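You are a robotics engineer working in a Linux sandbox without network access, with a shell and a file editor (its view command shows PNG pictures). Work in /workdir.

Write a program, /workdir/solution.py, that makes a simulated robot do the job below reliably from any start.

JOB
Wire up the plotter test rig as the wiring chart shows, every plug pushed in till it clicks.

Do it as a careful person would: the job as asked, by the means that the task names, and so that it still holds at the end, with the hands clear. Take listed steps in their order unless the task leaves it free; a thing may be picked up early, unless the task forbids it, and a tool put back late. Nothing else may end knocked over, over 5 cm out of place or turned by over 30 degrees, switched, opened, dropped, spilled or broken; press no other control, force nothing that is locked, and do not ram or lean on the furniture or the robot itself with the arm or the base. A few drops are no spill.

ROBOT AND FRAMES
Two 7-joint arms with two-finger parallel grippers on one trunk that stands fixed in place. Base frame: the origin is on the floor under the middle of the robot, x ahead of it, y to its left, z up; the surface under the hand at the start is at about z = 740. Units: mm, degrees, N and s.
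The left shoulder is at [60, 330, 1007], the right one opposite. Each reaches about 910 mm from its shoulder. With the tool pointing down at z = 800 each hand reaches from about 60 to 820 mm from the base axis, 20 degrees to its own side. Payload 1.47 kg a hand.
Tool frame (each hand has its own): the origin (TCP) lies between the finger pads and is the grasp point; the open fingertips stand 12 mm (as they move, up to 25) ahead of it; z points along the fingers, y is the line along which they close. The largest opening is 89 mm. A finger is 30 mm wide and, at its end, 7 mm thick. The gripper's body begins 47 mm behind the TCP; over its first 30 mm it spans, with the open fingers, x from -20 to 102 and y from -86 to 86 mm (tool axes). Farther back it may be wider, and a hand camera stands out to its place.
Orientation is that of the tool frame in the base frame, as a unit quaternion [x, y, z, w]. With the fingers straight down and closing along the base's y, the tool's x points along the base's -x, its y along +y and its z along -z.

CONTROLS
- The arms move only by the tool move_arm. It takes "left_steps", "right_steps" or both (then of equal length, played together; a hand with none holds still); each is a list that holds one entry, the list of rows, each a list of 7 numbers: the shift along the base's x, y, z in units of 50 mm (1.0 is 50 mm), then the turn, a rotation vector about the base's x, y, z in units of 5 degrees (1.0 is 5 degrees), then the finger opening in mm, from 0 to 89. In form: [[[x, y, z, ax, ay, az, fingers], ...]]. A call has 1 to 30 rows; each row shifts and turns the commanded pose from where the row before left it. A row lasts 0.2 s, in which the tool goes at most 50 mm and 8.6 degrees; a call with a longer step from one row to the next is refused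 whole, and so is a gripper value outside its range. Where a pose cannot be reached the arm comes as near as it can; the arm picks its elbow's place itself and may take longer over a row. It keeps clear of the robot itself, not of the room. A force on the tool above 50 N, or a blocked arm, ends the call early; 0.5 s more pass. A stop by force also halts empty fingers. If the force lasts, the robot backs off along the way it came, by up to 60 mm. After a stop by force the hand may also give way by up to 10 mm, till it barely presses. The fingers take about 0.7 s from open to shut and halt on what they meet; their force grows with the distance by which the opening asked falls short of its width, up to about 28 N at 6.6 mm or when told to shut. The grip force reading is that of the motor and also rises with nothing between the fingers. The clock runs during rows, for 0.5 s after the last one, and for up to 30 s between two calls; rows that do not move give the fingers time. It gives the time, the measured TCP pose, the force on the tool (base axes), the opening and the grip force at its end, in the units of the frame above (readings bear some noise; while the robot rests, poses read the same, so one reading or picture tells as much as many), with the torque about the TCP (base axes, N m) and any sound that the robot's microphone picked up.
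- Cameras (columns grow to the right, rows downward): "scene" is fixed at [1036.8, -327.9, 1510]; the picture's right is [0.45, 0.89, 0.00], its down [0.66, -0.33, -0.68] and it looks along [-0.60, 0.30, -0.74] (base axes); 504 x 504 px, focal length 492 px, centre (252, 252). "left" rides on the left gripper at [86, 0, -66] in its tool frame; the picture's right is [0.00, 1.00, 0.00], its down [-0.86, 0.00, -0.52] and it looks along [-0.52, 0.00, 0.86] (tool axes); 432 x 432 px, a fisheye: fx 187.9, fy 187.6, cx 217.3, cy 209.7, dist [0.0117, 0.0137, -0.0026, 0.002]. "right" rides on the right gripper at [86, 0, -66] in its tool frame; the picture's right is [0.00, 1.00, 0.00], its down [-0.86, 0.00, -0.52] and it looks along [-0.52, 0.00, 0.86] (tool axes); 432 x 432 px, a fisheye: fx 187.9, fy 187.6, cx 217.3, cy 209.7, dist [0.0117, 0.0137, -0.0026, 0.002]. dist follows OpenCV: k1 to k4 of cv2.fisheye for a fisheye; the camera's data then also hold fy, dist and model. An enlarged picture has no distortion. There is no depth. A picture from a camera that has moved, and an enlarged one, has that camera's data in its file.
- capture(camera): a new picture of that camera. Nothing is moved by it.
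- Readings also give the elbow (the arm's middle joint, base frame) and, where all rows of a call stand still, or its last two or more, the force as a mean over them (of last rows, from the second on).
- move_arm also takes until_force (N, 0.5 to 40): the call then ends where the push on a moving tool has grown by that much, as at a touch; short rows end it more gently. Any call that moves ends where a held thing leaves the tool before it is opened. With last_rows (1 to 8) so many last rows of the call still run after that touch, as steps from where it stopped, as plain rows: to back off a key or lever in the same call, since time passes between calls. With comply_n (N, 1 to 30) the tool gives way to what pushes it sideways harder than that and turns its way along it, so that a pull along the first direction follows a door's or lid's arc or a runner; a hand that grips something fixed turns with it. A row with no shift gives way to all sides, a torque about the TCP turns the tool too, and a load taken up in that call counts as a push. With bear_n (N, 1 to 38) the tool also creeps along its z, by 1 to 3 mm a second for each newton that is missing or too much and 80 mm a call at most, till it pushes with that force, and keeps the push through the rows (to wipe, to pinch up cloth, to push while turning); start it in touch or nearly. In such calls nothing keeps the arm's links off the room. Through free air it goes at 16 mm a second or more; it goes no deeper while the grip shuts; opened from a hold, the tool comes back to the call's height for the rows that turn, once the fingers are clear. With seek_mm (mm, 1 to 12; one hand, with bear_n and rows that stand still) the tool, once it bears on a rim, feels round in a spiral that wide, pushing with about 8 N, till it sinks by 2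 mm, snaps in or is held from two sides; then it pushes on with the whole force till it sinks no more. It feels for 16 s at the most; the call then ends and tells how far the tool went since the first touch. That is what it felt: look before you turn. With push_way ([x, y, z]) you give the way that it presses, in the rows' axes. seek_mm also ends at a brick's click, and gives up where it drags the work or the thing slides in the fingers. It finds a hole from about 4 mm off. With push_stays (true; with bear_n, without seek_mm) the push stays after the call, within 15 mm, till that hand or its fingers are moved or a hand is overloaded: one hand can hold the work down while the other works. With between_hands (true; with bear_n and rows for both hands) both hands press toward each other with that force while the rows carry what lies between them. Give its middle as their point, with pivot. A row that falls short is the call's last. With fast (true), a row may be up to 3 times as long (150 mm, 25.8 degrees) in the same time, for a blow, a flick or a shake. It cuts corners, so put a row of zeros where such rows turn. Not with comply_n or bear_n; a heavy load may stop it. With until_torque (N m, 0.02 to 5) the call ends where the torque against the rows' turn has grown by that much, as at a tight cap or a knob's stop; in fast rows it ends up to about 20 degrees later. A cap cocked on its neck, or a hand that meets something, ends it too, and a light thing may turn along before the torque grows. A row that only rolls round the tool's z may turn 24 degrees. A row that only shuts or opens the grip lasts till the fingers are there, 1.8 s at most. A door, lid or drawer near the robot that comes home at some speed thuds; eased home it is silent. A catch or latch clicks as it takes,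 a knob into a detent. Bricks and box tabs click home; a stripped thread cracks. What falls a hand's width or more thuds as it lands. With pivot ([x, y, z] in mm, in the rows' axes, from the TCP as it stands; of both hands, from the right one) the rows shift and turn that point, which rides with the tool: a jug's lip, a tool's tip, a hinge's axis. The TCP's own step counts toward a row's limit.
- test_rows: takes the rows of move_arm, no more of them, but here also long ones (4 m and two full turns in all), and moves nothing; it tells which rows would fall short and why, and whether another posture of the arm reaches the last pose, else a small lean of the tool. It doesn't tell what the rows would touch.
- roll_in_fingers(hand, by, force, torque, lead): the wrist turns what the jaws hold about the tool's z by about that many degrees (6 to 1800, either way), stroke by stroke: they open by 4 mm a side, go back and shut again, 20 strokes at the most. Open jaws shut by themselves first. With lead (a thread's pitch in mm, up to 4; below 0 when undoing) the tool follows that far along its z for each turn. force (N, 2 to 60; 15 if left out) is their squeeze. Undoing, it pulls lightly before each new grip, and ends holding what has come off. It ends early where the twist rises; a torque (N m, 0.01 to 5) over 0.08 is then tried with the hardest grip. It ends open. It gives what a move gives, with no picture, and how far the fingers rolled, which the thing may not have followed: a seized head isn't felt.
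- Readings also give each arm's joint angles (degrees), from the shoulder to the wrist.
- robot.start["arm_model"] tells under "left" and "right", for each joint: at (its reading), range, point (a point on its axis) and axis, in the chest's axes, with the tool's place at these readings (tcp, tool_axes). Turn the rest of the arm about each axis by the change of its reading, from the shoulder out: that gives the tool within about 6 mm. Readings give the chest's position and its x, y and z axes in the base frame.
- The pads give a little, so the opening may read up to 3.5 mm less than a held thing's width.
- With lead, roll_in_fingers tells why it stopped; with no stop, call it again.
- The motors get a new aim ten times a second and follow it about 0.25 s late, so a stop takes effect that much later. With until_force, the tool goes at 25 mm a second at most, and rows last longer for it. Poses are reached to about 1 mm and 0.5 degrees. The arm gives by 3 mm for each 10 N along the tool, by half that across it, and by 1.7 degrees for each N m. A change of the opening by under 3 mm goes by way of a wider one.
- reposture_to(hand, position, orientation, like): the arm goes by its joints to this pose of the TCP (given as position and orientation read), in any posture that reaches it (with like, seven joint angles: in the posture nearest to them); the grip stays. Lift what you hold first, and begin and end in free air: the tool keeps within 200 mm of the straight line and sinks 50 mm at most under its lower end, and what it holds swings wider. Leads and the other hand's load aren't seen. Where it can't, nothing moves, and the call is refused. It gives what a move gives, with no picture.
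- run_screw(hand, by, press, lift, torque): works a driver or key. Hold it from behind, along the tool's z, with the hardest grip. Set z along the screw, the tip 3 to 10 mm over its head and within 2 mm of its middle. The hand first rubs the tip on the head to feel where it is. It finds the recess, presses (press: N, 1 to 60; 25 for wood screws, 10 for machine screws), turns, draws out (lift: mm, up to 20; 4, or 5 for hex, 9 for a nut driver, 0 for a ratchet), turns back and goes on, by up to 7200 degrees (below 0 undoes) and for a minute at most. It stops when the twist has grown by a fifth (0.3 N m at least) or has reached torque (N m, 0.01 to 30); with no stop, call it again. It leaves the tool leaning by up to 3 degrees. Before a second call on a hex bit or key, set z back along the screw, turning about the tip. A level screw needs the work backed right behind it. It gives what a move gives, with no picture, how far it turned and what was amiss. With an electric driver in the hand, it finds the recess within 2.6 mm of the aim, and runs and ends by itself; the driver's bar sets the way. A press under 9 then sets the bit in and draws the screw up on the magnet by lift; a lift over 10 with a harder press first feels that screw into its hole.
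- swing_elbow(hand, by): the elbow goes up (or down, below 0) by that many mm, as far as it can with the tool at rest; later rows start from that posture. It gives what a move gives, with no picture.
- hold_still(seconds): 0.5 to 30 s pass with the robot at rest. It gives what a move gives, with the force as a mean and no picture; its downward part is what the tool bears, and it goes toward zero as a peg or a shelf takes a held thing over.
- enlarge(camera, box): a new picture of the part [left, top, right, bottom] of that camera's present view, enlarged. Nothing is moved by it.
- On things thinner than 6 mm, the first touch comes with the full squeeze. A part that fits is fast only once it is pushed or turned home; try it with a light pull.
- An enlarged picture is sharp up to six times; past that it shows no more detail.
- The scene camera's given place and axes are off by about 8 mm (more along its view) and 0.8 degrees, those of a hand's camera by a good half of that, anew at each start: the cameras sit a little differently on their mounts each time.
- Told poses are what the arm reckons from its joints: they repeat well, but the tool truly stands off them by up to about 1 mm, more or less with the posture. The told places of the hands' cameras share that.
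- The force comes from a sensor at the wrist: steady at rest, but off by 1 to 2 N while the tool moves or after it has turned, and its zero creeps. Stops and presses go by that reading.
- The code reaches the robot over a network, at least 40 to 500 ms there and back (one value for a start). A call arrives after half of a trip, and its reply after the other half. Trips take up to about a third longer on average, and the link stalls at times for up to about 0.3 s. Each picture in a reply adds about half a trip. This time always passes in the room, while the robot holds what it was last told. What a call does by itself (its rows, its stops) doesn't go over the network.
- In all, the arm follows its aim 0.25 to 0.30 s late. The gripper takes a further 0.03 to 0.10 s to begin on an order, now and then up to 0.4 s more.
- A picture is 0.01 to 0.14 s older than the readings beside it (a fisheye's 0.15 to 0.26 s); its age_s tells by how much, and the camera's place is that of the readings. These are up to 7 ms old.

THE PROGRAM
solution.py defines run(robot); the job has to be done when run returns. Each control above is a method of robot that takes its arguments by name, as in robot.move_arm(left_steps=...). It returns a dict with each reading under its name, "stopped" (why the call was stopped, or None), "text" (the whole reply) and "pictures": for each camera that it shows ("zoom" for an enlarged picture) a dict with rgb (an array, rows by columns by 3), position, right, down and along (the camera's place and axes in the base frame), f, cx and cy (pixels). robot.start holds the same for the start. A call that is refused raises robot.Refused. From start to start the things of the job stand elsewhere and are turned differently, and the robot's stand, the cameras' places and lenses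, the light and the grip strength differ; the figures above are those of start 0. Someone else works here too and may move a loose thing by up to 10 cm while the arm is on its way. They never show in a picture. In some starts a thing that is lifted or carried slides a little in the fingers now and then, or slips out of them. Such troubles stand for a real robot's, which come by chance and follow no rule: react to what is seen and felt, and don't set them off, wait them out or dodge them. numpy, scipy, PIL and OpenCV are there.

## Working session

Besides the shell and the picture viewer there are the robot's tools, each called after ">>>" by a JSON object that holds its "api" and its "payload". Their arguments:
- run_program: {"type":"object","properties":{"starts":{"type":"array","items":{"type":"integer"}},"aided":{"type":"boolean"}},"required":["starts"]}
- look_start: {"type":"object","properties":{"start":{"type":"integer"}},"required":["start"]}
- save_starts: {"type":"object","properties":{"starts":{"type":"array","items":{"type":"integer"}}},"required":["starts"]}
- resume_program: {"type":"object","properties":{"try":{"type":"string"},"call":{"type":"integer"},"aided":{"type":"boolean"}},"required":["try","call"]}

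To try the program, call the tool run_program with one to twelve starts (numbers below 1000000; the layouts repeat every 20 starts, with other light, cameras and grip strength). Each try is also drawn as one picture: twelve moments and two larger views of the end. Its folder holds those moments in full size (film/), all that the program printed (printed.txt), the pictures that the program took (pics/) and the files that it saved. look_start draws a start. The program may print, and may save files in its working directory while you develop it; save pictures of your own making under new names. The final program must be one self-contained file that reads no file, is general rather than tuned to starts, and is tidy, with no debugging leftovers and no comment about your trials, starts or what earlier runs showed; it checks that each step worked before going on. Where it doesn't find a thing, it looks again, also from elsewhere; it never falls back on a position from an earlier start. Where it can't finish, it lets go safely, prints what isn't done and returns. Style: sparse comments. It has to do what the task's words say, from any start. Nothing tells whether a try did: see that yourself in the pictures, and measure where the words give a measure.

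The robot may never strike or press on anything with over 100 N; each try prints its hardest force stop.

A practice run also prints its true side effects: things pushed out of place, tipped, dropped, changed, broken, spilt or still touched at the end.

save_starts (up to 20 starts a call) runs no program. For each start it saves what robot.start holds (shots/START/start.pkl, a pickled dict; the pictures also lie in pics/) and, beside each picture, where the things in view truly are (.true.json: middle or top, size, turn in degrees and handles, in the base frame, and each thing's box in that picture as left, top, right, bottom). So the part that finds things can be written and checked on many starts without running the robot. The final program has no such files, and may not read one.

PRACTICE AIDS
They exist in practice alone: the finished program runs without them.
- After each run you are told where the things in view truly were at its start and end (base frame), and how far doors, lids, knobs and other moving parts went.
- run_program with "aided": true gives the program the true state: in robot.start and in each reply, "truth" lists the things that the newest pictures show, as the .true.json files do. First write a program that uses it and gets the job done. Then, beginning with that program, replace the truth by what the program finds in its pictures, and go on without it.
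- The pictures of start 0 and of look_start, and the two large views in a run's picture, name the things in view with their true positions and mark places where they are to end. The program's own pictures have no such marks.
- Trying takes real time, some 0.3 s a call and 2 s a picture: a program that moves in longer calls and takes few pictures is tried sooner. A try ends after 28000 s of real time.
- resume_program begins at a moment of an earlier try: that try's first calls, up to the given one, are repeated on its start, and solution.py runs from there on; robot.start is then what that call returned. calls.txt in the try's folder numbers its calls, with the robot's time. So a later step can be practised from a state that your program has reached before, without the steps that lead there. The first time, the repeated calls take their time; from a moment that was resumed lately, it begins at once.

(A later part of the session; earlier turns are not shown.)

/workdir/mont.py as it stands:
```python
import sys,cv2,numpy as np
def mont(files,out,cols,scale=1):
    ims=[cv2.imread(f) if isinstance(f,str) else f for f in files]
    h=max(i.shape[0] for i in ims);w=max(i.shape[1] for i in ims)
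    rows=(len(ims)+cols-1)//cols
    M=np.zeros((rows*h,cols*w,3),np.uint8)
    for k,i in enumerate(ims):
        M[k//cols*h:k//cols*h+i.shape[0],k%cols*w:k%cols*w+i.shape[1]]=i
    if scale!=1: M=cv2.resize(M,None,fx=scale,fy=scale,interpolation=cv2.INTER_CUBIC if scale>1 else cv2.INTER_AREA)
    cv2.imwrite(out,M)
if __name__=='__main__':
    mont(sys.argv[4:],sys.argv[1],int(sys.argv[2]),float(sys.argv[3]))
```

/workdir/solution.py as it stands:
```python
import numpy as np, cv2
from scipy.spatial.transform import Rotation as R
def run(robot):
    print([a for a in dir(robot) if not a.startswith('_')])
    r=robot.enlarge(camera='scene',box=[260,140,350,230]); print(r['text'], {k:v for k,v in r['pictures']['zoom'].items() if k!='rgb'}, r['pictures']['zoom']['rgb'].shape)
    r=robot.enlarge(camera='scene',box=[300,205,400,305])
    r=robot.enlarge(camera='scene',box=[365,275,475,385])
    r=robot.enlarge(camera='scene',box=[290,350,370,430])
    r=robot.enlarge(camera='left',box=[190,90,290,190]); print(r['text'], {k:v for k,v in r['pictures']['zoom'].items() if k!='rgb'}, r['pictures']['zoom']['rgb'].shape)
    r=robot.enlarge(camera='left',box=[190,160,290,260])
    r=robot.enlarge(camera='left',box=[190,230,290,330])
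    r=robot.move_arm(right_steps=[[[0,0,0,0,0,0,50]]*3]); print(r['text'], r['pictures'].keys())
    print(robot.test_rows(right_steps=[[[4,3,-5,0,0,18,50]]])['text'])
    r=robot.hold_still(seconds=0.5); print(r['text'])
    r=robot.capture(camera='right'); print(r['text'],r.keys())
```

View /workdir/v/a.png

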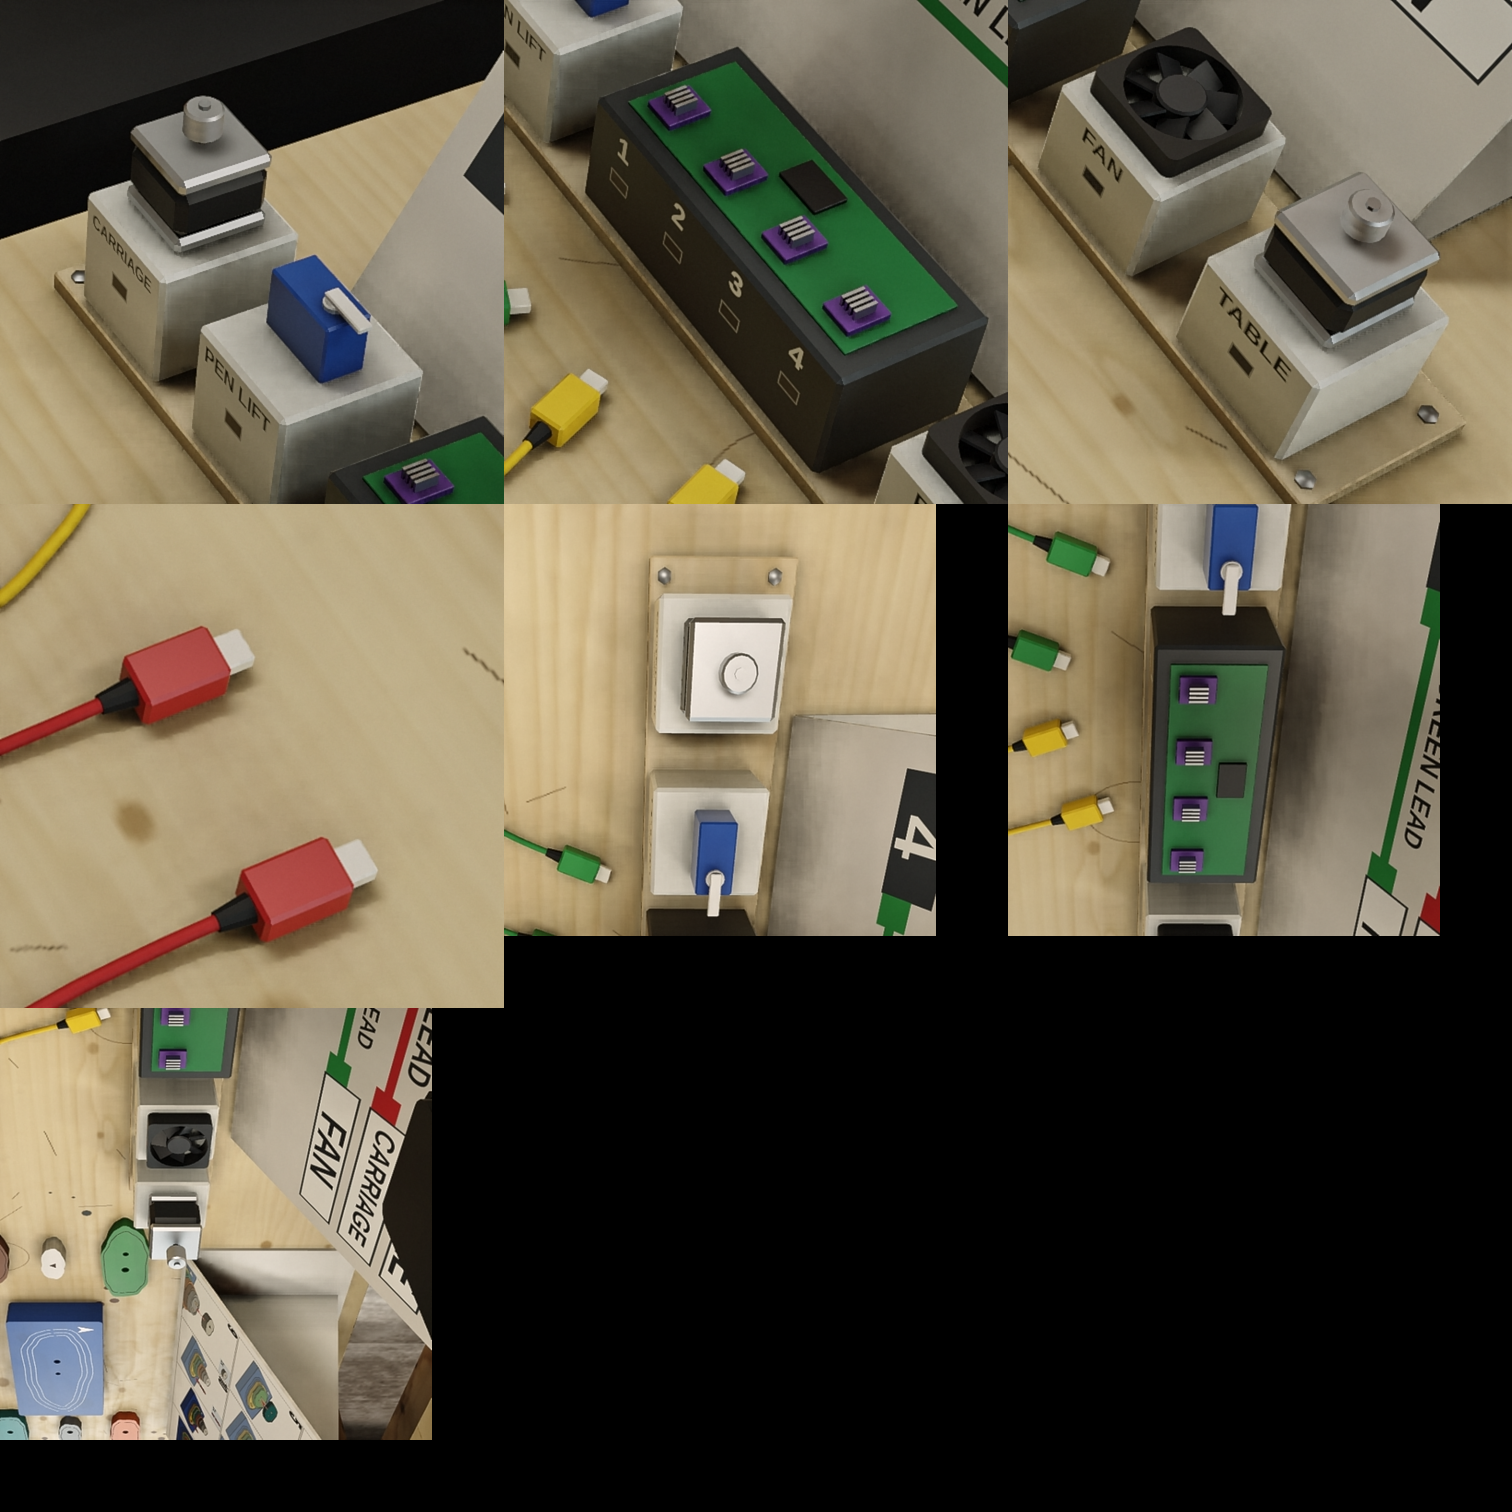

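View /workdir/runs/002_start0/film.png

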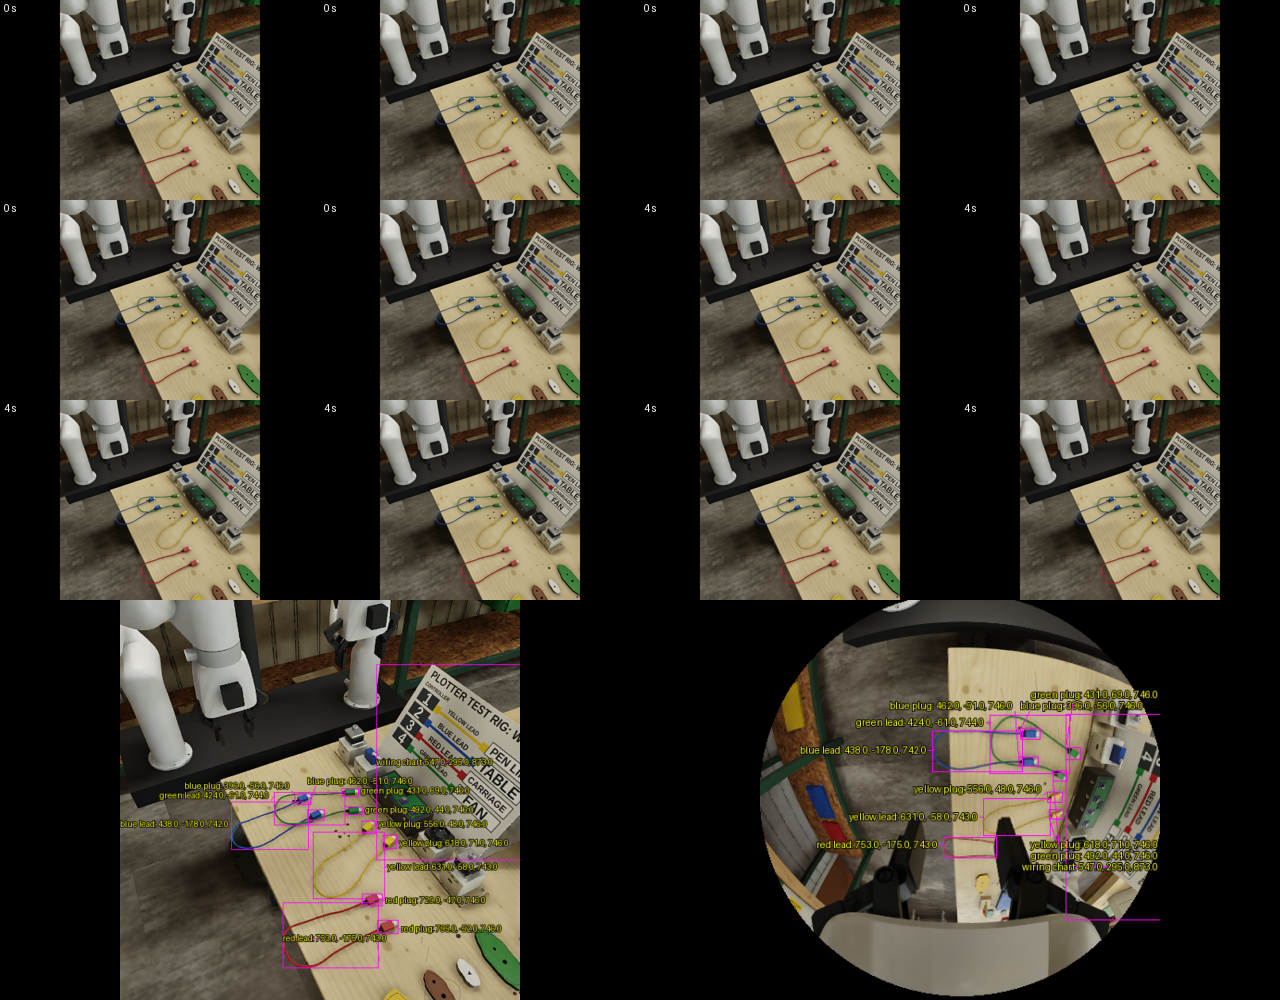

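```bash
cd /workdir; cat > geo.py <<'E'
import json,numpy as np,cv2
def load(p):
    c=json.load(open(p+'.json')); c={k:(np.array(v) if isinstance(v,list) else v) for k,v in c.items()}
    c['rgb']=cv2.imread(p+'.png')[:,:,::-1].copy(); return c
def ray(c,u,v):
    x=(u-c['cx'])/c['f']; y=(v-c['cy'])/c.get('fy',c['f'])
    if 'dist' in c:
        td=np.hypot(x,y); t=td; k=c['dist']
        for i in range(20): t=td/(1+k[0]*t**2+k[1]*t**4+k[2]*t**6+k[3]*t**8)
        d=np.array([x/td*np.sin(t),y/td*np.sin(t),np.cos(t)])
    else: d=np.array([x,y,1.])
    d=d[0]*c['right']+d[1]*c['down']+d[2]*c['along']
    return d/np.linalg.norm(d)
def hit(c,u,v,ax,val):
    d=ray(c,u,v); return c['position']+d*(val-c['position'][ax])/d[ax]
def tri(obs):
    A=np.zeros((3,3));b=np.zeros(3)
    for c,u,v in obs:
        d=ray(c,u,v);P=np.eye(3)-np.outer(d,d);A+=P;b+=P@c['position']
    p=np.linalg.solve(A,b)
    return p.round(1),[round(float(np.linalg.norm(np.cross(p-c['position'],ray(c,u,v)))),2) for c,u,v in obs]
E
python3 -c "
from geo import *
z=[None]+[load(f'runs/002_start0/pics/00{i}_zoom') for i in range(1,8)]
print('carr pulley',tri([(z[1],205,104),(z[5],740-504,674-504)]))
print('screw',tri([(z[1],78,276),(z[5],664-504,576-504)]))
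print('table pulley',tri([(z[3],1372-1008,204),(z[7],177,1263-1008)]))
print('fan',tri([(z[3],1183-1008,95),(z[7],179,1144-1008)]))
print('pcb1',tri([(z[2],628-504,100),(z[6],1170-1008,664-504)]))
print('pcb2',tri([(z[2],845-504,353),(z[6],1162-1008,874-504)]))
for i,u,v in [(1,120,288),(1,233,427),(2,619-504,182),(2,673-504,248),(2,729-504,316),(2,789-504,387),(3,1093-1008,181),(3,1241-1008,360)]:
    print(hit(z[i],u,v,1,122).round(1))
"
```

```text
carr pulley (array([311.7, 147.1, 869.1]), [1.97, 1.97])
screw (array([272.1, 118.7, 764.3]), [3.21, 3.21])
table pulley (array([775.4, 144.4, 868.7]), [1.5, 1.5])
fan (array([687.1, 145.3, 826.5]), [1.33, 1.33])
pcb1 (array([470.1, 122.7, 819.8]), [1.4, 1.4])
pcb2 (array([616.5, 122.3, 819.7]), [1.41, 1.41])
[294.6 122.  773.7]
[385.3 122.  772. ]
[471.1 122.  773.5]
[511.6 122.  772.8]
[551.6 122.  772.4]
[592.1 122.  772.9]
[677.4 122.  772.1]
[768.  122.  771.4]
```

```bash
cd /workdir; cat > xlib.py <<'E'
import numpy as np, cv2, time
from scipy.spatial.transform import Rotation as Rot
np.set_printoptions(precision=2,suppress=True,linewidth=200)
def rv(v): return Rot.from_rotvec(np.radians(np.asarray(v,float))).as_matrix()
def unit(v): v=np.asarray(v,float); return v/np.linalg.norm(v)
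FACE=np.array([[0,-1,0],[-1,0,0],[0,0,-1.]]).T
def ori(yaw=0,tilt=0,roll=0):
    return rv([0,0,yaw])@rv([0,-roll,0])@rv([tilt,0,0])@FACE
class Bot:
    def __init__(s,robot):
        s.r=robot; s.last=robot.start
        s.gap={h:float(np.clip(robot.start[h+'_finger_gap'],0,89)) for h in('left','right')}
    def pose(s,h): return np.array(s.last[h+'_position']),Rot.from_quat(s.last[h+'_orientation']).as_matrix()
    def show(s,h,tag=''):
        l=s.last; extra=[x for x in l['text'].split('\n') if not x.startswith(('left_','right_','chest','clock','left joints','right joints'))]
        print(tag,'t',l['clock'],l[h+'_position'],'F',l.get(h+'_mean force',l[h+'_contact_force']),'M',l[h+'_moment'],'gap',l[h+'_finger_gap'],l[h+'_grasp_force'],'q',l[h+'_joint angles'],l['stopped'],extra)
    def rows(s,h,rows,**k):
        s.last=s.r.move_arm(**{h+'_steps':[[list(map(float,r)) for r in rows]]},**k); return s.last
    def go(s,h,p,R=None,gap=None,step=40,**k):
        p0,R0=s.pose(h)
        if gap is not None: s.gap[h]=gap
        d=np.asarray(p,float)-p0; w=np.degrees(Rot.from_matrix((R0 if R is None else R)@R0.T).as_rotvec())
        n=int(max(1,np.ceil(np.linalg.norm(d)/step),np.ceil(np.linalg.norm(w)/8)))
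        row=[*(d/n/50),*(w/n/5),s.gap[h]]
        while n>0:
            s.rows(h,[row]*min(n,30),**k); n-=30
            if s.last['stopped']: break
        return s.last
    def by(s,h,d,n=1,**k):
        return s.rows(h,[[*(np.array(d)/n/50),0,0,0,s.gap[h]]]*n,**k)
    def grip(s,h,g,n=1):
        s.gap[h]=g; return s.rows(h,[[0,0,0,0,0,0,g]]*n)
    def still(s,t=.5): s.last=s.r.hold_still(seconds=t); return s.last
    def cap(s,c): return s.r.capture(camera=c)['pictures'][c]
    def zoom(s,c,box): return s.r.enlarge(camera=c,box=[int(round(b)) for b in box])['pictures']['zoom']
    def pix(s,h,P):
        p,R=s.pose(h); q=R.T@(np.asarray(P)-p)-[86,0,-66]
        c=np.array([q[1],q@[-.856,0,-.517],q@[-.517,0,.856]]); r=np.hypot(c[0],c[1]); t=np.arctan2(r,c[2]); t*=1+.0117*t*t+.0137*t**4
        return np.array([217.3,209.7])+187.8*t*c[:2]/max(r,1e-9)
    def look(s,h,P,half=45):
        u,v=s.pix(h,P); return s.zoom(h,[u-half,v-half,u+half,v+half])
E
cat > e1.py <<'E'
def run(robot):
    b=Bot(robot); h='left'
    b.go('right',[350,-350,1050]); b.show('right')
    b.go(h,[420,0,1000],ori(0,0)); b.show(h); b.cap(h)
    b.go(h,[480,20,860],ori(0,20),gap=40); b.show(h); b.cap(h)
    b.look(h,[480,113,775]); b.look(h,[390,113,775]); b.look(h,[300,113,775]);b.look(h,[600,113,775]); b.look(h,[492,44,746],36)
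    b.go(h,[560,20,860]); b.show(h); b.cap(h)
    b.look(h,[480,113,775]); b.look(h,[600,113,775]); b.look(h,[690,113,775]);b.look(h,[780,113,775]); b.look(h,[556,48,746],36)
    b.go(h,[560,70,810]); b.show(h); b.cap(h)
    b.look(h,[560,113,775],36);b.look(h,[556,48,746],36)
    b.grip(h,16); b.cap(h); b.look(h,b.pose(h)[0]+b.pose(h)[1][:,2]*15,40)
    b.zoom('scene',[270,220,360,310])
E
cat xlib.py e1.py > solution.py
```

```text
(no output)
```

>>> {"api": "run_program", "payload": {"starts": [0]}}

```text
start 0: the program ran to its end; ended at 13 s after 25 calls; force stops 0; side effects: none; picture: runs/003_start0/film.png
truly, at the start (base frame, mm): yellow lead middle [631.0, -58.0, 743.0]; yellow plug middle [556.0, 48.0, 746.0], turned 20.0 degrees; yellow plug middle [618.0, 71.0, 746.0], turned 20.0 degrees; blue lead middle [438.0, -178.0, 742.0]; blue plug middle [396.0, -56.0, 746.0], turned 5.0 degrees; blue plug middle [462.0, -51.0, 746.0], turned 5.0 degrees; red lead middle [753.0, -175.0, 743.0]; red plug middle [729.0, -47.0, 746.0], turned -4.0 degrees; red plug middle [795.0, -52.0, 746.0], turned -4.0 degrees; green lead middle [424.0, -61.0, 744.0]; green plug middle [431.0, 69.0, 746.0], turned -22.0 degrees; green plug middle [492.0, 44.0, 746.0], turned -22.0 degrees; wiring chart middle [547.0, 295.0, 873.0], turned 1.0 degrees
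truly, at the end (base frame, mm): yellow lead middle [631.0, -58.0, 743.0]; yellow plug middle [556.0, 48.0, 746.0], turned 20.0 degrees; yellow plug middle [618.0, 71.0, 746.0], turned 20.0 degrees; blue lead middle [438.0, -178.0, 742.0]; blue plug middle [396.0, -56.0, 746.0], turned 5.0 degrees; blue plug middle [462.0, -51.0, 746.0], turned 5.0 degrees; red lead middle [753.0, -175.0, 743.0]; red plug middle [729.0, -47.0, 746.0], turned -4.0 degrees; red plug middle [795.0, -52.0, 746.0], turned -4.0 degrees; green lead middle [424.0, -61.0, 744.0]; green plug middle [431.0, 69.0, 746.0], turned -22.0 degrees; green plug middle [492.0, 44.0, 746.0], turned -22.0 degrees; wiring chart middle [547.0, 295.0, 873.0], turned 1.0 degrees; summit slice middle [943.0, 32.0, 747.0], turned -180.0 degrees; contour slice middle [946.0, 109.0, 745.0], turned -180.0 degrees; contour slice middle [943.0, -34.0, 745.0], turned 180.0 degrees
 t 1.4 [349.6, -349.9, 1049.5] F [0.3, 0.3, 0.2] M [-0.03, 0.06, 0.0] gap 88.8 0.2 q [62.3, -57.6, -40.3, 133.5, -33.3, 95.4, -145.8] None []
 t 4.5 [419.3, 0.2, 999.9] F [0.1, -0.8, 0.4] M [0.09, 0.0, 0.04] gap 88.8 0.0 q [38.8, 2.5, 3.9, 108.5, -0.3, 69.3, -47.1] None []
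 t 6.3 [480.3, 20.3, 859.7] F [-0.1, -0.9, -0.2] M [0.12, -0.04, 0.05] gap 39.5 0.0 q [40.6, 26.4, 2.0, 98.8, -16.4, 69.1, -39.9] None []
 t 8.5 [559.6, 20.4, 860.7] F [-0.5, -0.7, 0.1] M [0.06, -0.09, 0.03] gap 39.5 0.0 q [37.1, 38.4, 0.8, 79.7, -16.4, 74.8, -46.3] None []
 t 10.8 [560.1, 68.9, 809.7] F [-0.1, -1.1, 0.5] M [0.12, -0.03, 0.04] gap 39.5 0.0 q [35.6, 36.5, -2.6, 92.0, -16.5, 63.4, -47.9] None []
```

```bash
cd /workdir; ls runs/003_start0/pics/*.png; python3 mont.py v/a.png 4 1 $(ls runs/003_start0/pics/*.png | tail -n +4 | head -12);python3 mont.py v/b.png 4 1 $(ls runs/003_start0/pics/*.png | tail -n +16)
```

```text
runs/003_start0/pics/000_left.png
runs/003_start0/pics/000_right.png
runs/003_start0/pics/000_scene.png
runs/003_start0/pics/003_left.png
runs/003_start0/pics/006_left.png
runs/003_start0/pics/007_zoom.png
runs/003_start0/pics/008_zoom.png
runs/003_start0/pics/009_zoom.png
runs/003_start0/pics/010_zoom.png
runs/003_start0/pics/011_zoom.png
runs/003_start0/pics/013_left.png
runs/003_start0/pics/014_zoom.png
runs/003_start0/pics/015_zoom.png
runs/003_start0/pics/016_zoom.png
runs/003_start0/pics/017_zoom.png
runs/003_start0/pics/018_zoom.png
runs/003_start0/pics/020_left.png
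runs/003_start0/pics/021_zoom.png
runs/003_start0/pics/022_zoom.png
runs/003_start0/pics/025_left.png
runs/003_start0/pics/026_zoom.png
runs/003_start0/pics/027_zoom.png
```

View /workdir/v/a.png

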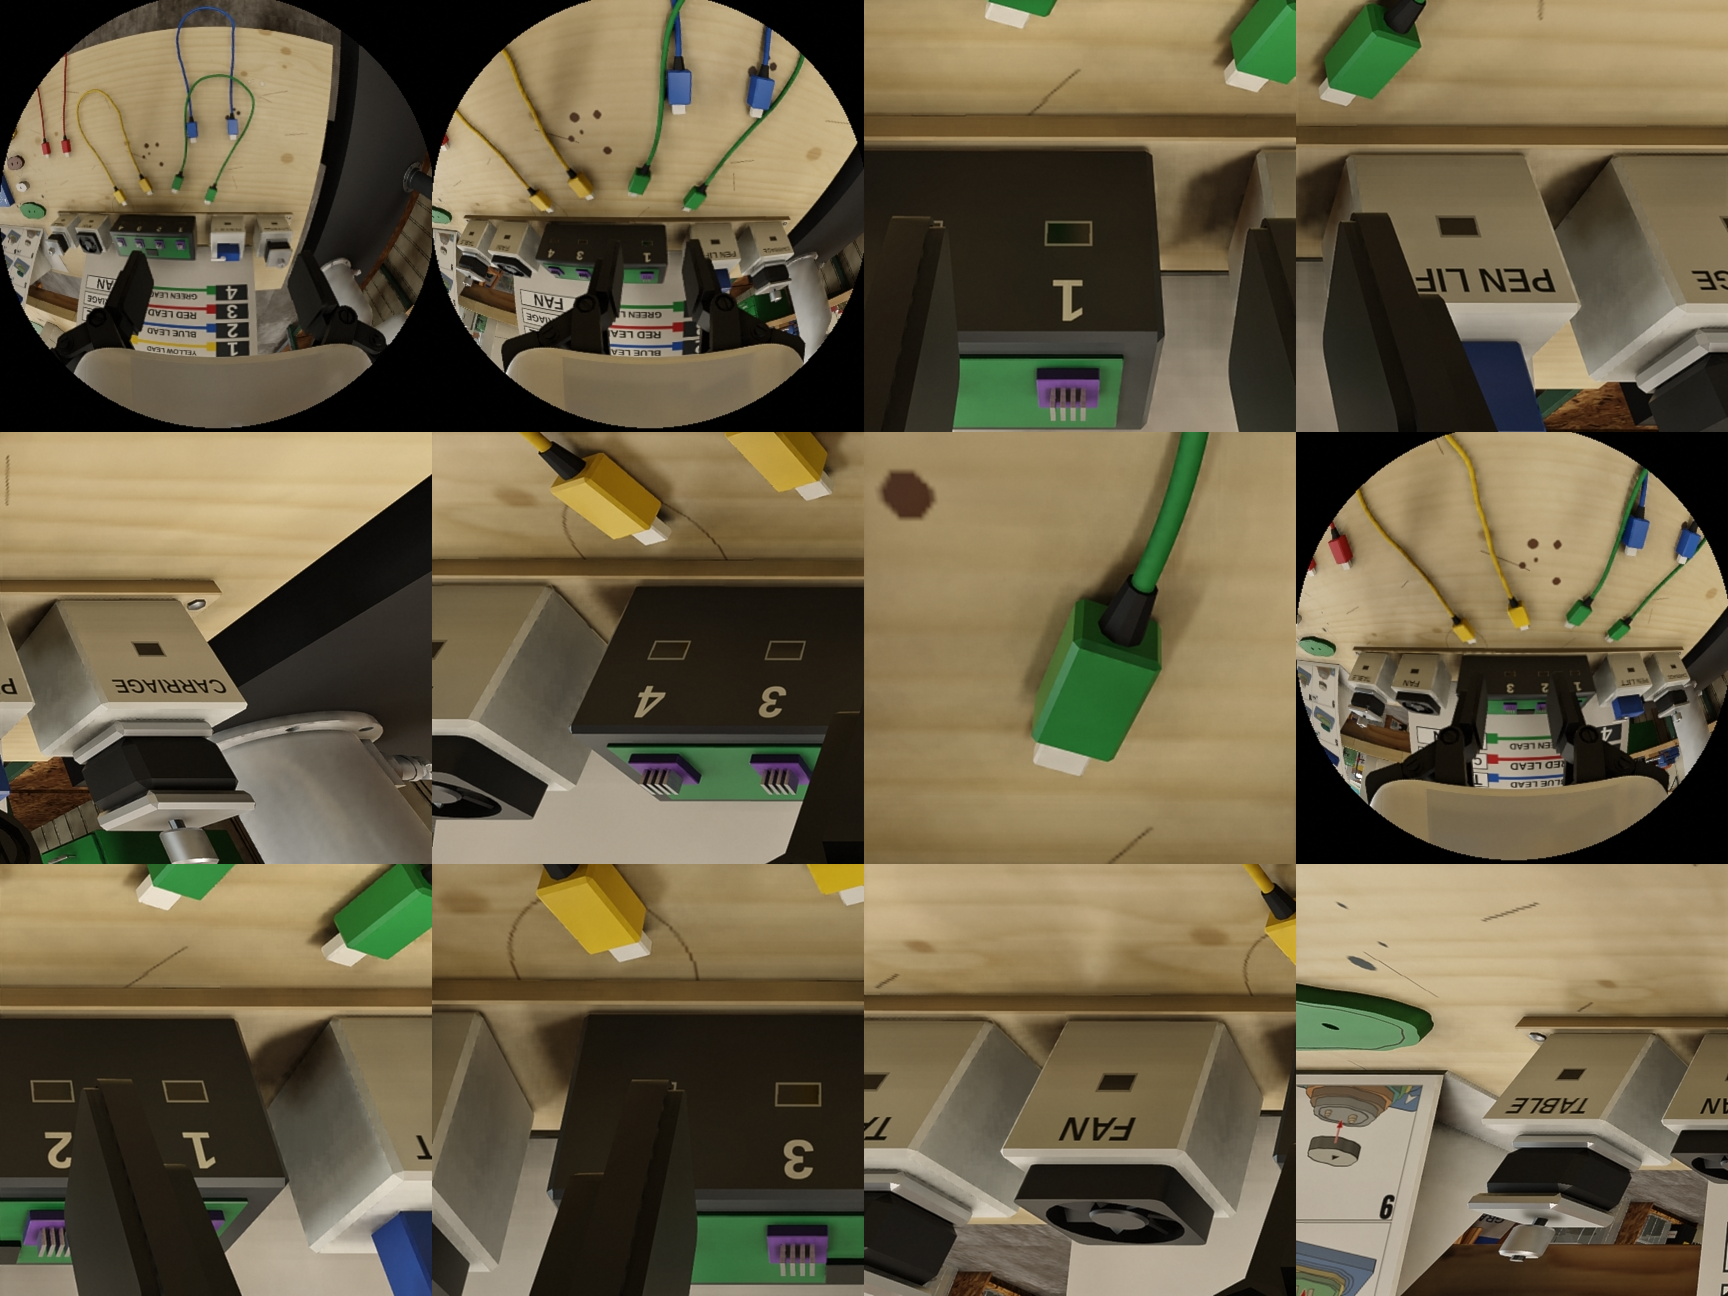

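View /workdir/v/b.png

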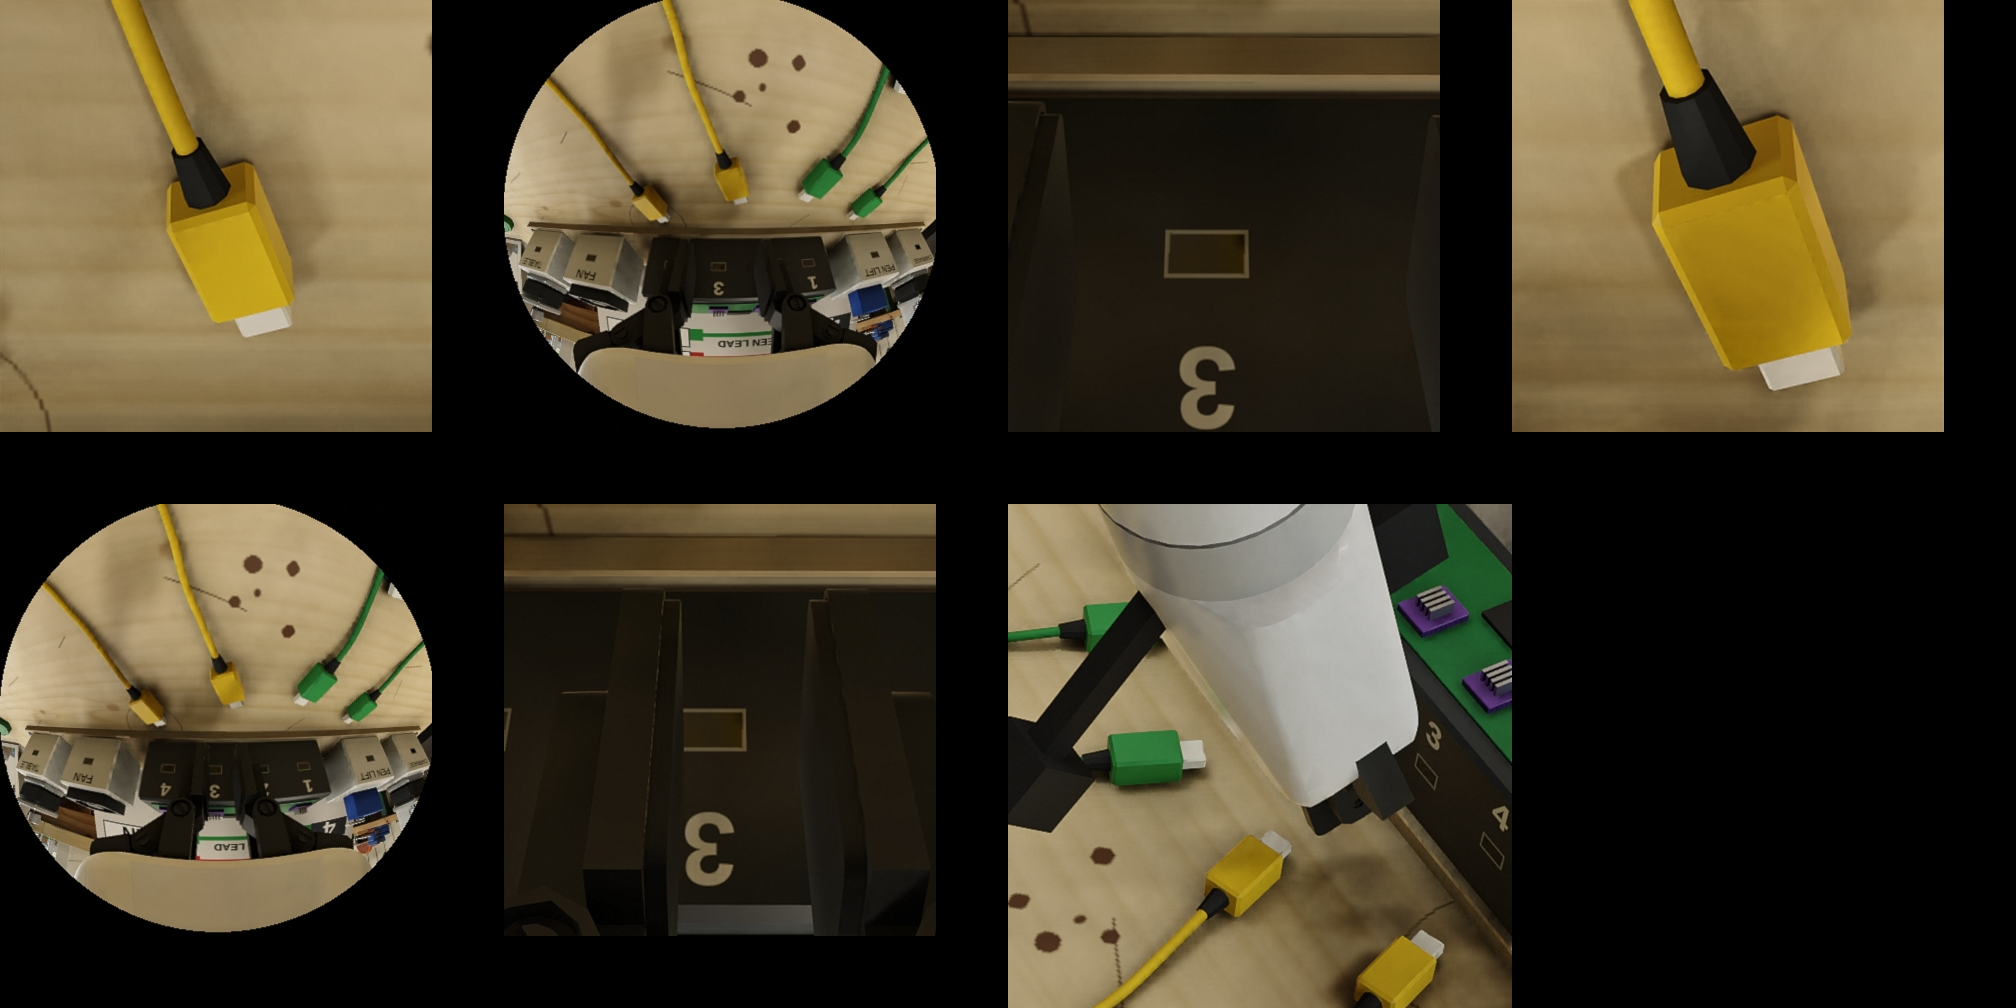

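```bash
cd /workdir; python3 -c "
from geo import *
L=lambda i: load(f'runs/003_start0/pics/{i:03d}_zoom')
print('s1',tri([(L(7),1068-864,233),(L(14),185,1091-864)]))
print('s3',tri([(L(10),785-432,650-432),(L(15),798-432,1094-864),(L(21),1207-1008,254)]))
print('s3',tri([(L(10),785-432,650-432),(L(15),798-432,1094-864)]))
for u,v in [(1164.5,230),(1249,230),(1164.5,278.5),(1249,278.5)]: print(hit(L(21),u-1008,v,1,113.5))
for i,u,v in [(8,1458-1296,226),(9,149,649-432),(10,669-432,650-432),(14,52,1091-864),(16,1117-864,1082-864),(17,1571-1296,1074-864)]: print(hit(L(i),u,v,1,113.5))
for u,v in [(1657,216),(1797,182),(1848,338),(1730,368)]: print(hit(L(22),u-1512,v,2,753))
for u,v in [(1773,390),(1843,372)]: print(hit(L(22),u-1512,v,2,749.5))
for u,v in [(1660,92),(1708,70),(1755,152)]: print(hit(L(22),u-1512,v,2,746.5))
"
cat > e2.py <<'E'
def run(robot):
    b=Bot(robot); h='left'
    b.go('right',[400,-350,1050])
    b.go(h,[420,0,1000],ori(0,0))
    b.go(h,[540,-80,800],ori(0,0),gap=16); b.show(h)
    for g,t in [(16,0),(30,0),(5,0),(16,15),(16,30)]:
        b.go(h,[540,-80,778+t*.1],ori(0,t),gap=g); b.grip(h,g,3); b.show(h)
        b.by(h,[0,0,-25],25,until_force=3); b.show(h,f'touch {g} {t}')
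        b.go(h,[540,-80,785])
    ax=np.array([-np.sin(np.radians(20)),np.cos(np.radians(20)),0]); c=np.array([556,48,746.5])
    R=ori(20,0)
    b.go(h,[540,-80,820],gap=30)
    for s in (-35,-31,-27,-23,-5):
        b.go(h,c+ax*s+[0,0,50],R,gap=30); b.go(h,c+ax*s+[0,0,19.5]); b.show(h,f'at {s}')
        b.grip(h,0); b.show(h,'shut'); b.look(h,c,40)
        b.grip(h,30)
    b.grip(h,0); b.by(h,[0,0,30],3); b.show(h,'lifted'); b.look(h,c+[0,0,30],40); b.cap(h)
E
cat xlib.py e2.py > solution.py
```

```text
s1 (array([482.6, 114.9, 783. ]), [0.22, 0.22])
s3 (array([562.2, 113.2, 783.5]), [0.2, 0.41, 0.6])
s3 (array([562.5, 113.8, 783.4]), [0.05, 0.05])
[568.19519894 113.5        779.25219038]
[555.43127634 113.5        779.26595458]
[567.93743889 113.5        786.70131841]
[555.56140281 113.5        786.71211284]
[398.07772504 113.5        784.13107737]
[309.37832476 113.5        784.67320618]
[602.60072218 113.5        783.46815335]
[522.83901887 113.5        784.03019848]
[689.13744309 113.5        783.41620024]
[779.11196963 113.5        782.77129242]
[563.43408138  40.87825787 753.        ]
[548.46437114  36.3268508  753.        ]
[540.46677745  60.22359841 753.        ]
[554.89681219  65.69159696 753.        ]
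[548.80411097  74.04572159 749.5       ]
[539.69956813  70.42223488 749.5       ]
[562.91801855  29.65073115 746.5       ]
[557.89628821  27.0700949  746.5       ]
[552.63547739  37.29533098 746.5       ]
```

>>> {"api": "run_program", "payload": {"starts": [0]}}

```text
start 0: the program ran to its end; ended at 70 s after 53 calls; force stops 0; side effects: rig yellow lead a is still touched; picture: runs/004_start0/film.png
truly, at the start (base frame, mm): yellow lead middle [631.0, -58.0, 743.0]; yellow plug middle [556.0, 48.0, 746.0], turned 20.0 degrees; yellow plug middle [618.0, 71.0, 746.0], turned 20.0 degrees; blue lead middle [438.0, -178.0, 742.0]; blue plug middle [396.0, -56.0, 746.0], turned 5.0 degrees; blue plug middle [462.0, -51.0, 746.0], turned 5.0 degrees; red lead middle [753.0, -175.0, 743.0]; red plug middle [729.0, -47.0, 746.0], turned -4.0 degrees; red plug middle [795.0, -52.0, 746.0], turned -4.0 degrees; green lead middle [424.0, -61.0, 744.0]; green plug middle [431.0, 69.0, 746.0], turned -22.0 degrees; green plug middle [492.0, 44.0, 746.0], turned -22.0 degrees; wiring chart middle [547.0, 295.0, 873.0], turned 1.0 degrees
truly, at the end (base frame, mm): yellow lead middle [630.0, -56.0, 749.0]; yellow plug middle [555.0, 49.0, 776.0], turned 20.0 degrees; yellow plug middle [618.0, 71.0, 746.0], turned 20.0 degrees; blue lead middle [438.0, -178.0, 742.0]; blue plug middle [396.0, -56.0, 746.0], turned 5.0 degrees; blue plug middle [462.0, -51.0, 746.0], turned 5.0 degrees; red lead middle [753.0, -175.0, 743.0]; red plug middle [729.0, -47.0, 746.0], turned -4.0 degrees; red plug middle [795.0, -52.0, 746.0], turned -4.0 degrees; green lead middle [424.0, -61.0, 744.0]; green plug middle [431.0, 69.0, 746.0], turned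 -22.0 degrees; green plug middle [492.0, 44.0, 746.0], turned -22.0 degrees; wiring chart middle [547.0, 295.0, 873.0], turned 1.0 degrees; summit slice middle [943.0, 32.0, 747.0], turned -180.0 degrees; contour slice middle [943.0, -34.0, 745.0], turned 180.0 degrees; contour slice middle [946.0, 109.0, 745.0], turned -180.0 degrees
w 15 (left hand): the force on the tool changed by as much as was asked; the commanded pose now lies on the row's line, as far along as the tool got ["stopped in row 15 (left hand): the force on the tool changed by as much as was asked; the commanded pose now lies on the row's line, as far along as the tool got"]
 t 38.8 [540.3, -79.1, 781.2] F [-0.12, -0.04, -0.15] M [0.05, 0.01, 0.01] gap 15.7 0.0 q [50.1, 74.0, -6.3, 31.2, -14.2, 97.3, -41.7] None []
touch 16 30 t 42.5 [540.2, -79.7, 769.6] F [-0.2, 0.1, 0.4] M [0.0, 0.0, 0.0] gap 15.7 0.5 q [50.0, 75.2, -6.3, 30.9, -14.1, 96.5, -41.4] stopped in row 15 (left hand): the force on the tool changed by as much as was asked; the commanded pose now lies on the row's line, as far along as the tool got ["stopped in row 15 (left hand): the force on the tool changed by as much as was asked; the commanded pose now lies on the row's line, as far along as the tool got"]
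at -35 t 47.5 [567.7, 15.6, 765.1] F [0.0, -0.2, 0.9] M [0.02, -0.01, -0.01] gap 29.7 0.1 q [32.2, 39.1, -0.6, 96.3, 0.7, 44.5, -38.8] None []
shut t 48.7 [567.8, 15.5, 765.0] F [0.14, -0.08, 0.53] M [0.04, 0.04, -0.02] gap 6.4 27.0 q [32.2, 39.1, -0.6, 96.4, 0.7, 44.5, -38.8] None []
at -31 t 51.8 [565.9, 19.1, 765.5] F [0.2, -0.1, 0.6] M [-0.01, 0.01, 0.01] gap 30.0 0.0 q [31.7, 38.5, -0.2, 97.1, 0.5, 44.5, -38.8] None []
shut t 53.0 [565.4, 19.3, 765.2] F [0.08, -0.12, 0.77] M [0.01, 0.0, -0.02] gap 7.6 28.0 q [31.8, 38.5, -0.3, 97.2, 0.5, 44.4, -38.8] None []
at -27 t 56.2 [565.5, 22.4, 765.7] F [-0.5, 0.0, 0.9] M [-0.02, -0.07, -0.01] gap 30.0 0.0 q [31.2, 38.2, 0.1, 97.7, 0.2, 44.2, -38.9] None []
shut t 57.5 [565.0, 22.6, 765.4] F [-0.05, -0.33, 1.37] M [0.02, 0.01, -0.01] gap 8.1 27.7 q [31.7, 38.2, -0.3, 97.8, -0.3, 44.2, -38.4] None []
at -23 t 60.8 [563.6, 26.0, 765.7] F [0.1, -0.6, 0.5] M [0.07, 0.01, -0.02] gap 30.0 0.0 q [30.8, 37.3, 0.3, 99.3, -0.1, 43.0, -38.9] None []
shut t 61.8 [563.6, 25.8, 765.9] F [0.23, -0.21, 0.61] M [0.04, 0.03, -0.01] gap 16.0 27.3 q [30.8, 37.3, 0.3, 99.3, -0.1, 43.0, -38.9] None []
at -5 t 64.8 [558.4, 42.4, 766.6] F [0.2, -0.1, 0.7] M [-0.02, 0.01, -0.01] gap 30.0 0.0 q [29.5, 35.4, 0.5, 102.5, -0.3, 42.2, -39.9] None []
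shut t 66.0 [557.9, 42.5, 765.4] F [0.31, -0.16, 0.66] M [0.02, 0.05, -0.01] gap 16.0 27.2 q [29.5, 35.4, 0.5, 102.6, -0.3, 42.0, -39.9] None []
lifted t 69.5 [557.5, 42.8, 795.0] F [0.3, -0.2, 0.3] M [0.01, 0.04, -0.01] gap 16.0 27.6 q [29.4, 32.2, 0.7, 102.4, -0.4, 45.6, -39.9] None []
```

```bash
cd /workdir; cut -c1-150 runs/004_start0/printed.txt | head -12; python3 mont.py v/a.png 4 1 $(ls runs/004_start0/pics/*.png | tail -n +4 | head -12)
```

```text
 t 7.2 [538.7, -80.2, 800.8] F [0.1, -0.5, 0.3] M [0.06, 0.0, 0.04] gap 15.7 0.0 q [39.1, 41.6, 1.9, 85.4, -1.5, 52.9, -48.6] None []
 t 10.2 [540.2, -79.4, 777.1] F [-0.09, -0.61, 0.34] M [0.08, -0.02, 0.03] gap 15.7 0.0 q [38.9, 43.9, 2.0, 85.6, -1.7, 50.4, -48.6] None []
touch 16 0 t 13.9 [540.1, -79.5, 765.2] F [0.0, 0.0, 0.5] M [0.01, 0.01, 0.0] gap 15.7 0.1 q [38.9, 45.1, 2.0, 85.6, -1.8, 49.2, -48.5] stopped in row
 t 17.4 [539.6, -79.7, 777.9] F [0.07, -0.2, 0.03] M [0.05, 0.02, 0.0] gap 29.7 0.0 q [38.8, 43.8, 2.2, 85.7, -1.9, 50.4, -48.4] None []
touch 30 0 t 21.1 [539.7, -79.8, 765.2] F [0.0, -0.1, 0.2] M [-0.01, -0.01, 0.01] gap 29.7 0.2 q [38.7, 45.1, 2.3, 85.7, -2.0, 49.1, -48.4] stopped in
 t 24.5 [540.4, -79.8, 779.1] F [0.07, 0.0, -0.06] M [0.02, 0.05, 0.0] gap 5.6 0.0 q [38.6, 43.8, 2.4, 85.5, -2.1, 50.6, -48.3] None []
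touch 5 0 t 28.4 [540.5, -80.0, 765.1] F [-0.1, 0.1, 0.5] M [0.0, 0.0, 0.0] gap 5.6 0.1 q [38.5, 45.2, 2.5, 85.5, -2.2, 49.2, -48.2] stopped in row 16
 t 31.7 [540.2, -80.2, 780.2] F [0.06, -0.03, -0.43] M [0.03, 0.03, 0.02] gap 15.7 0.1 q [45.4, 53.4, -2.0, 67.0, -9.5, 70.6, -42.4] None []
touch 16 15 t 35.3 [540.3, -80.7, 768.6] F [0.0, 0.2, 0.3] M [-0.02, 0.02, 0.01] gap 15.7 0.0 q [45.3, 54.6, -1.9, 66.9, -9.6, 69.6, -42.1] stopped in
 t 38.8 [540.3, -79.1, 781.2] F [-0.12, -0.04, -0.15] M [0.05, 0.01, 0.01] gap 15.7 0.0 q [50.1, 74.0, -6.3, 31.2, -14.2, 97.3, -41.7] None []
touch 16 30 t 42.5 [540.2, -79.7, 769.6] F [-0.2, 0.1, 0.4] M [0.0, 0.0, 0.0] gap 15.7 0.5 q [50.0, 75.2, -6.3, 30.9, -14.1, 96.5, -41.4] stopped in r
at -35 t 47.5 [567.7, 15.6, 765.1] F [0.0, -0.2, 0.9] M [0.02, -0.01, -0.01] gap 29.7 0.1 q [32.2, 39.1, -0.6, 96.3, 0.7, 44.5, -38.8] None []
```

View /workdir/v/a.png

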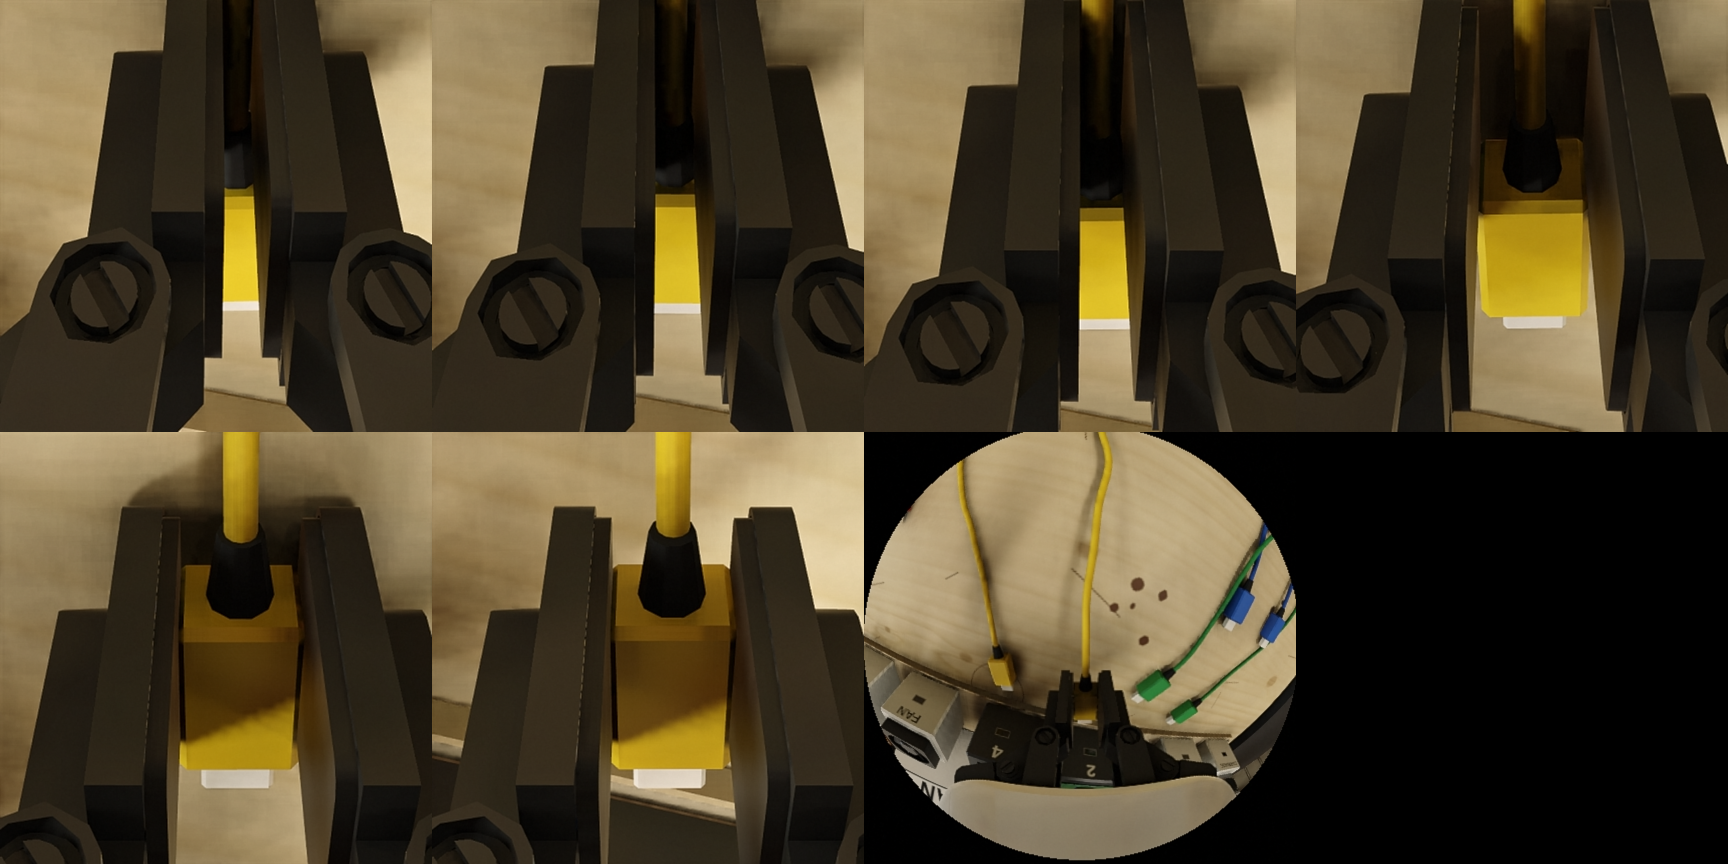

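```bash
cd /workdir; tail -3 runs/004_start0/calls.txt; cat > e3.py <<'E'
def run(robot):
    b=Bot(robot); h='left'; b.gap[h]=0
    b.go(h,[562,60,802],ori(0,0)); b.go(h,[562,60,802],ori(0,0)); b.show(h); b.look(h,[562,85,783],40)
    b.go(h,[562,75,802],ori(0,0)); b.show(h); b.look(h,[562,95,783],40)
    b.still(); b.show(h)
    b.by(h,[0,20,0],20,until_force=3); b.show(h,'touch'); b.look(h,[562,100,783],40)
    b.rows(h,[[0]*7]*3,bear_n=15,seek_mm=6,push_way=[0,1,0]); b.show(h,'seek'); print(b.last.keys()); b.look(h,[562,100,783],40)
    b.zoom('scene',[300,220,380,300])
E
cat xlib.py e3.py > solution.py
```

```text
51 69.5 s move_arm
52 69.7 s enlarge
53 69.9 s capture
```

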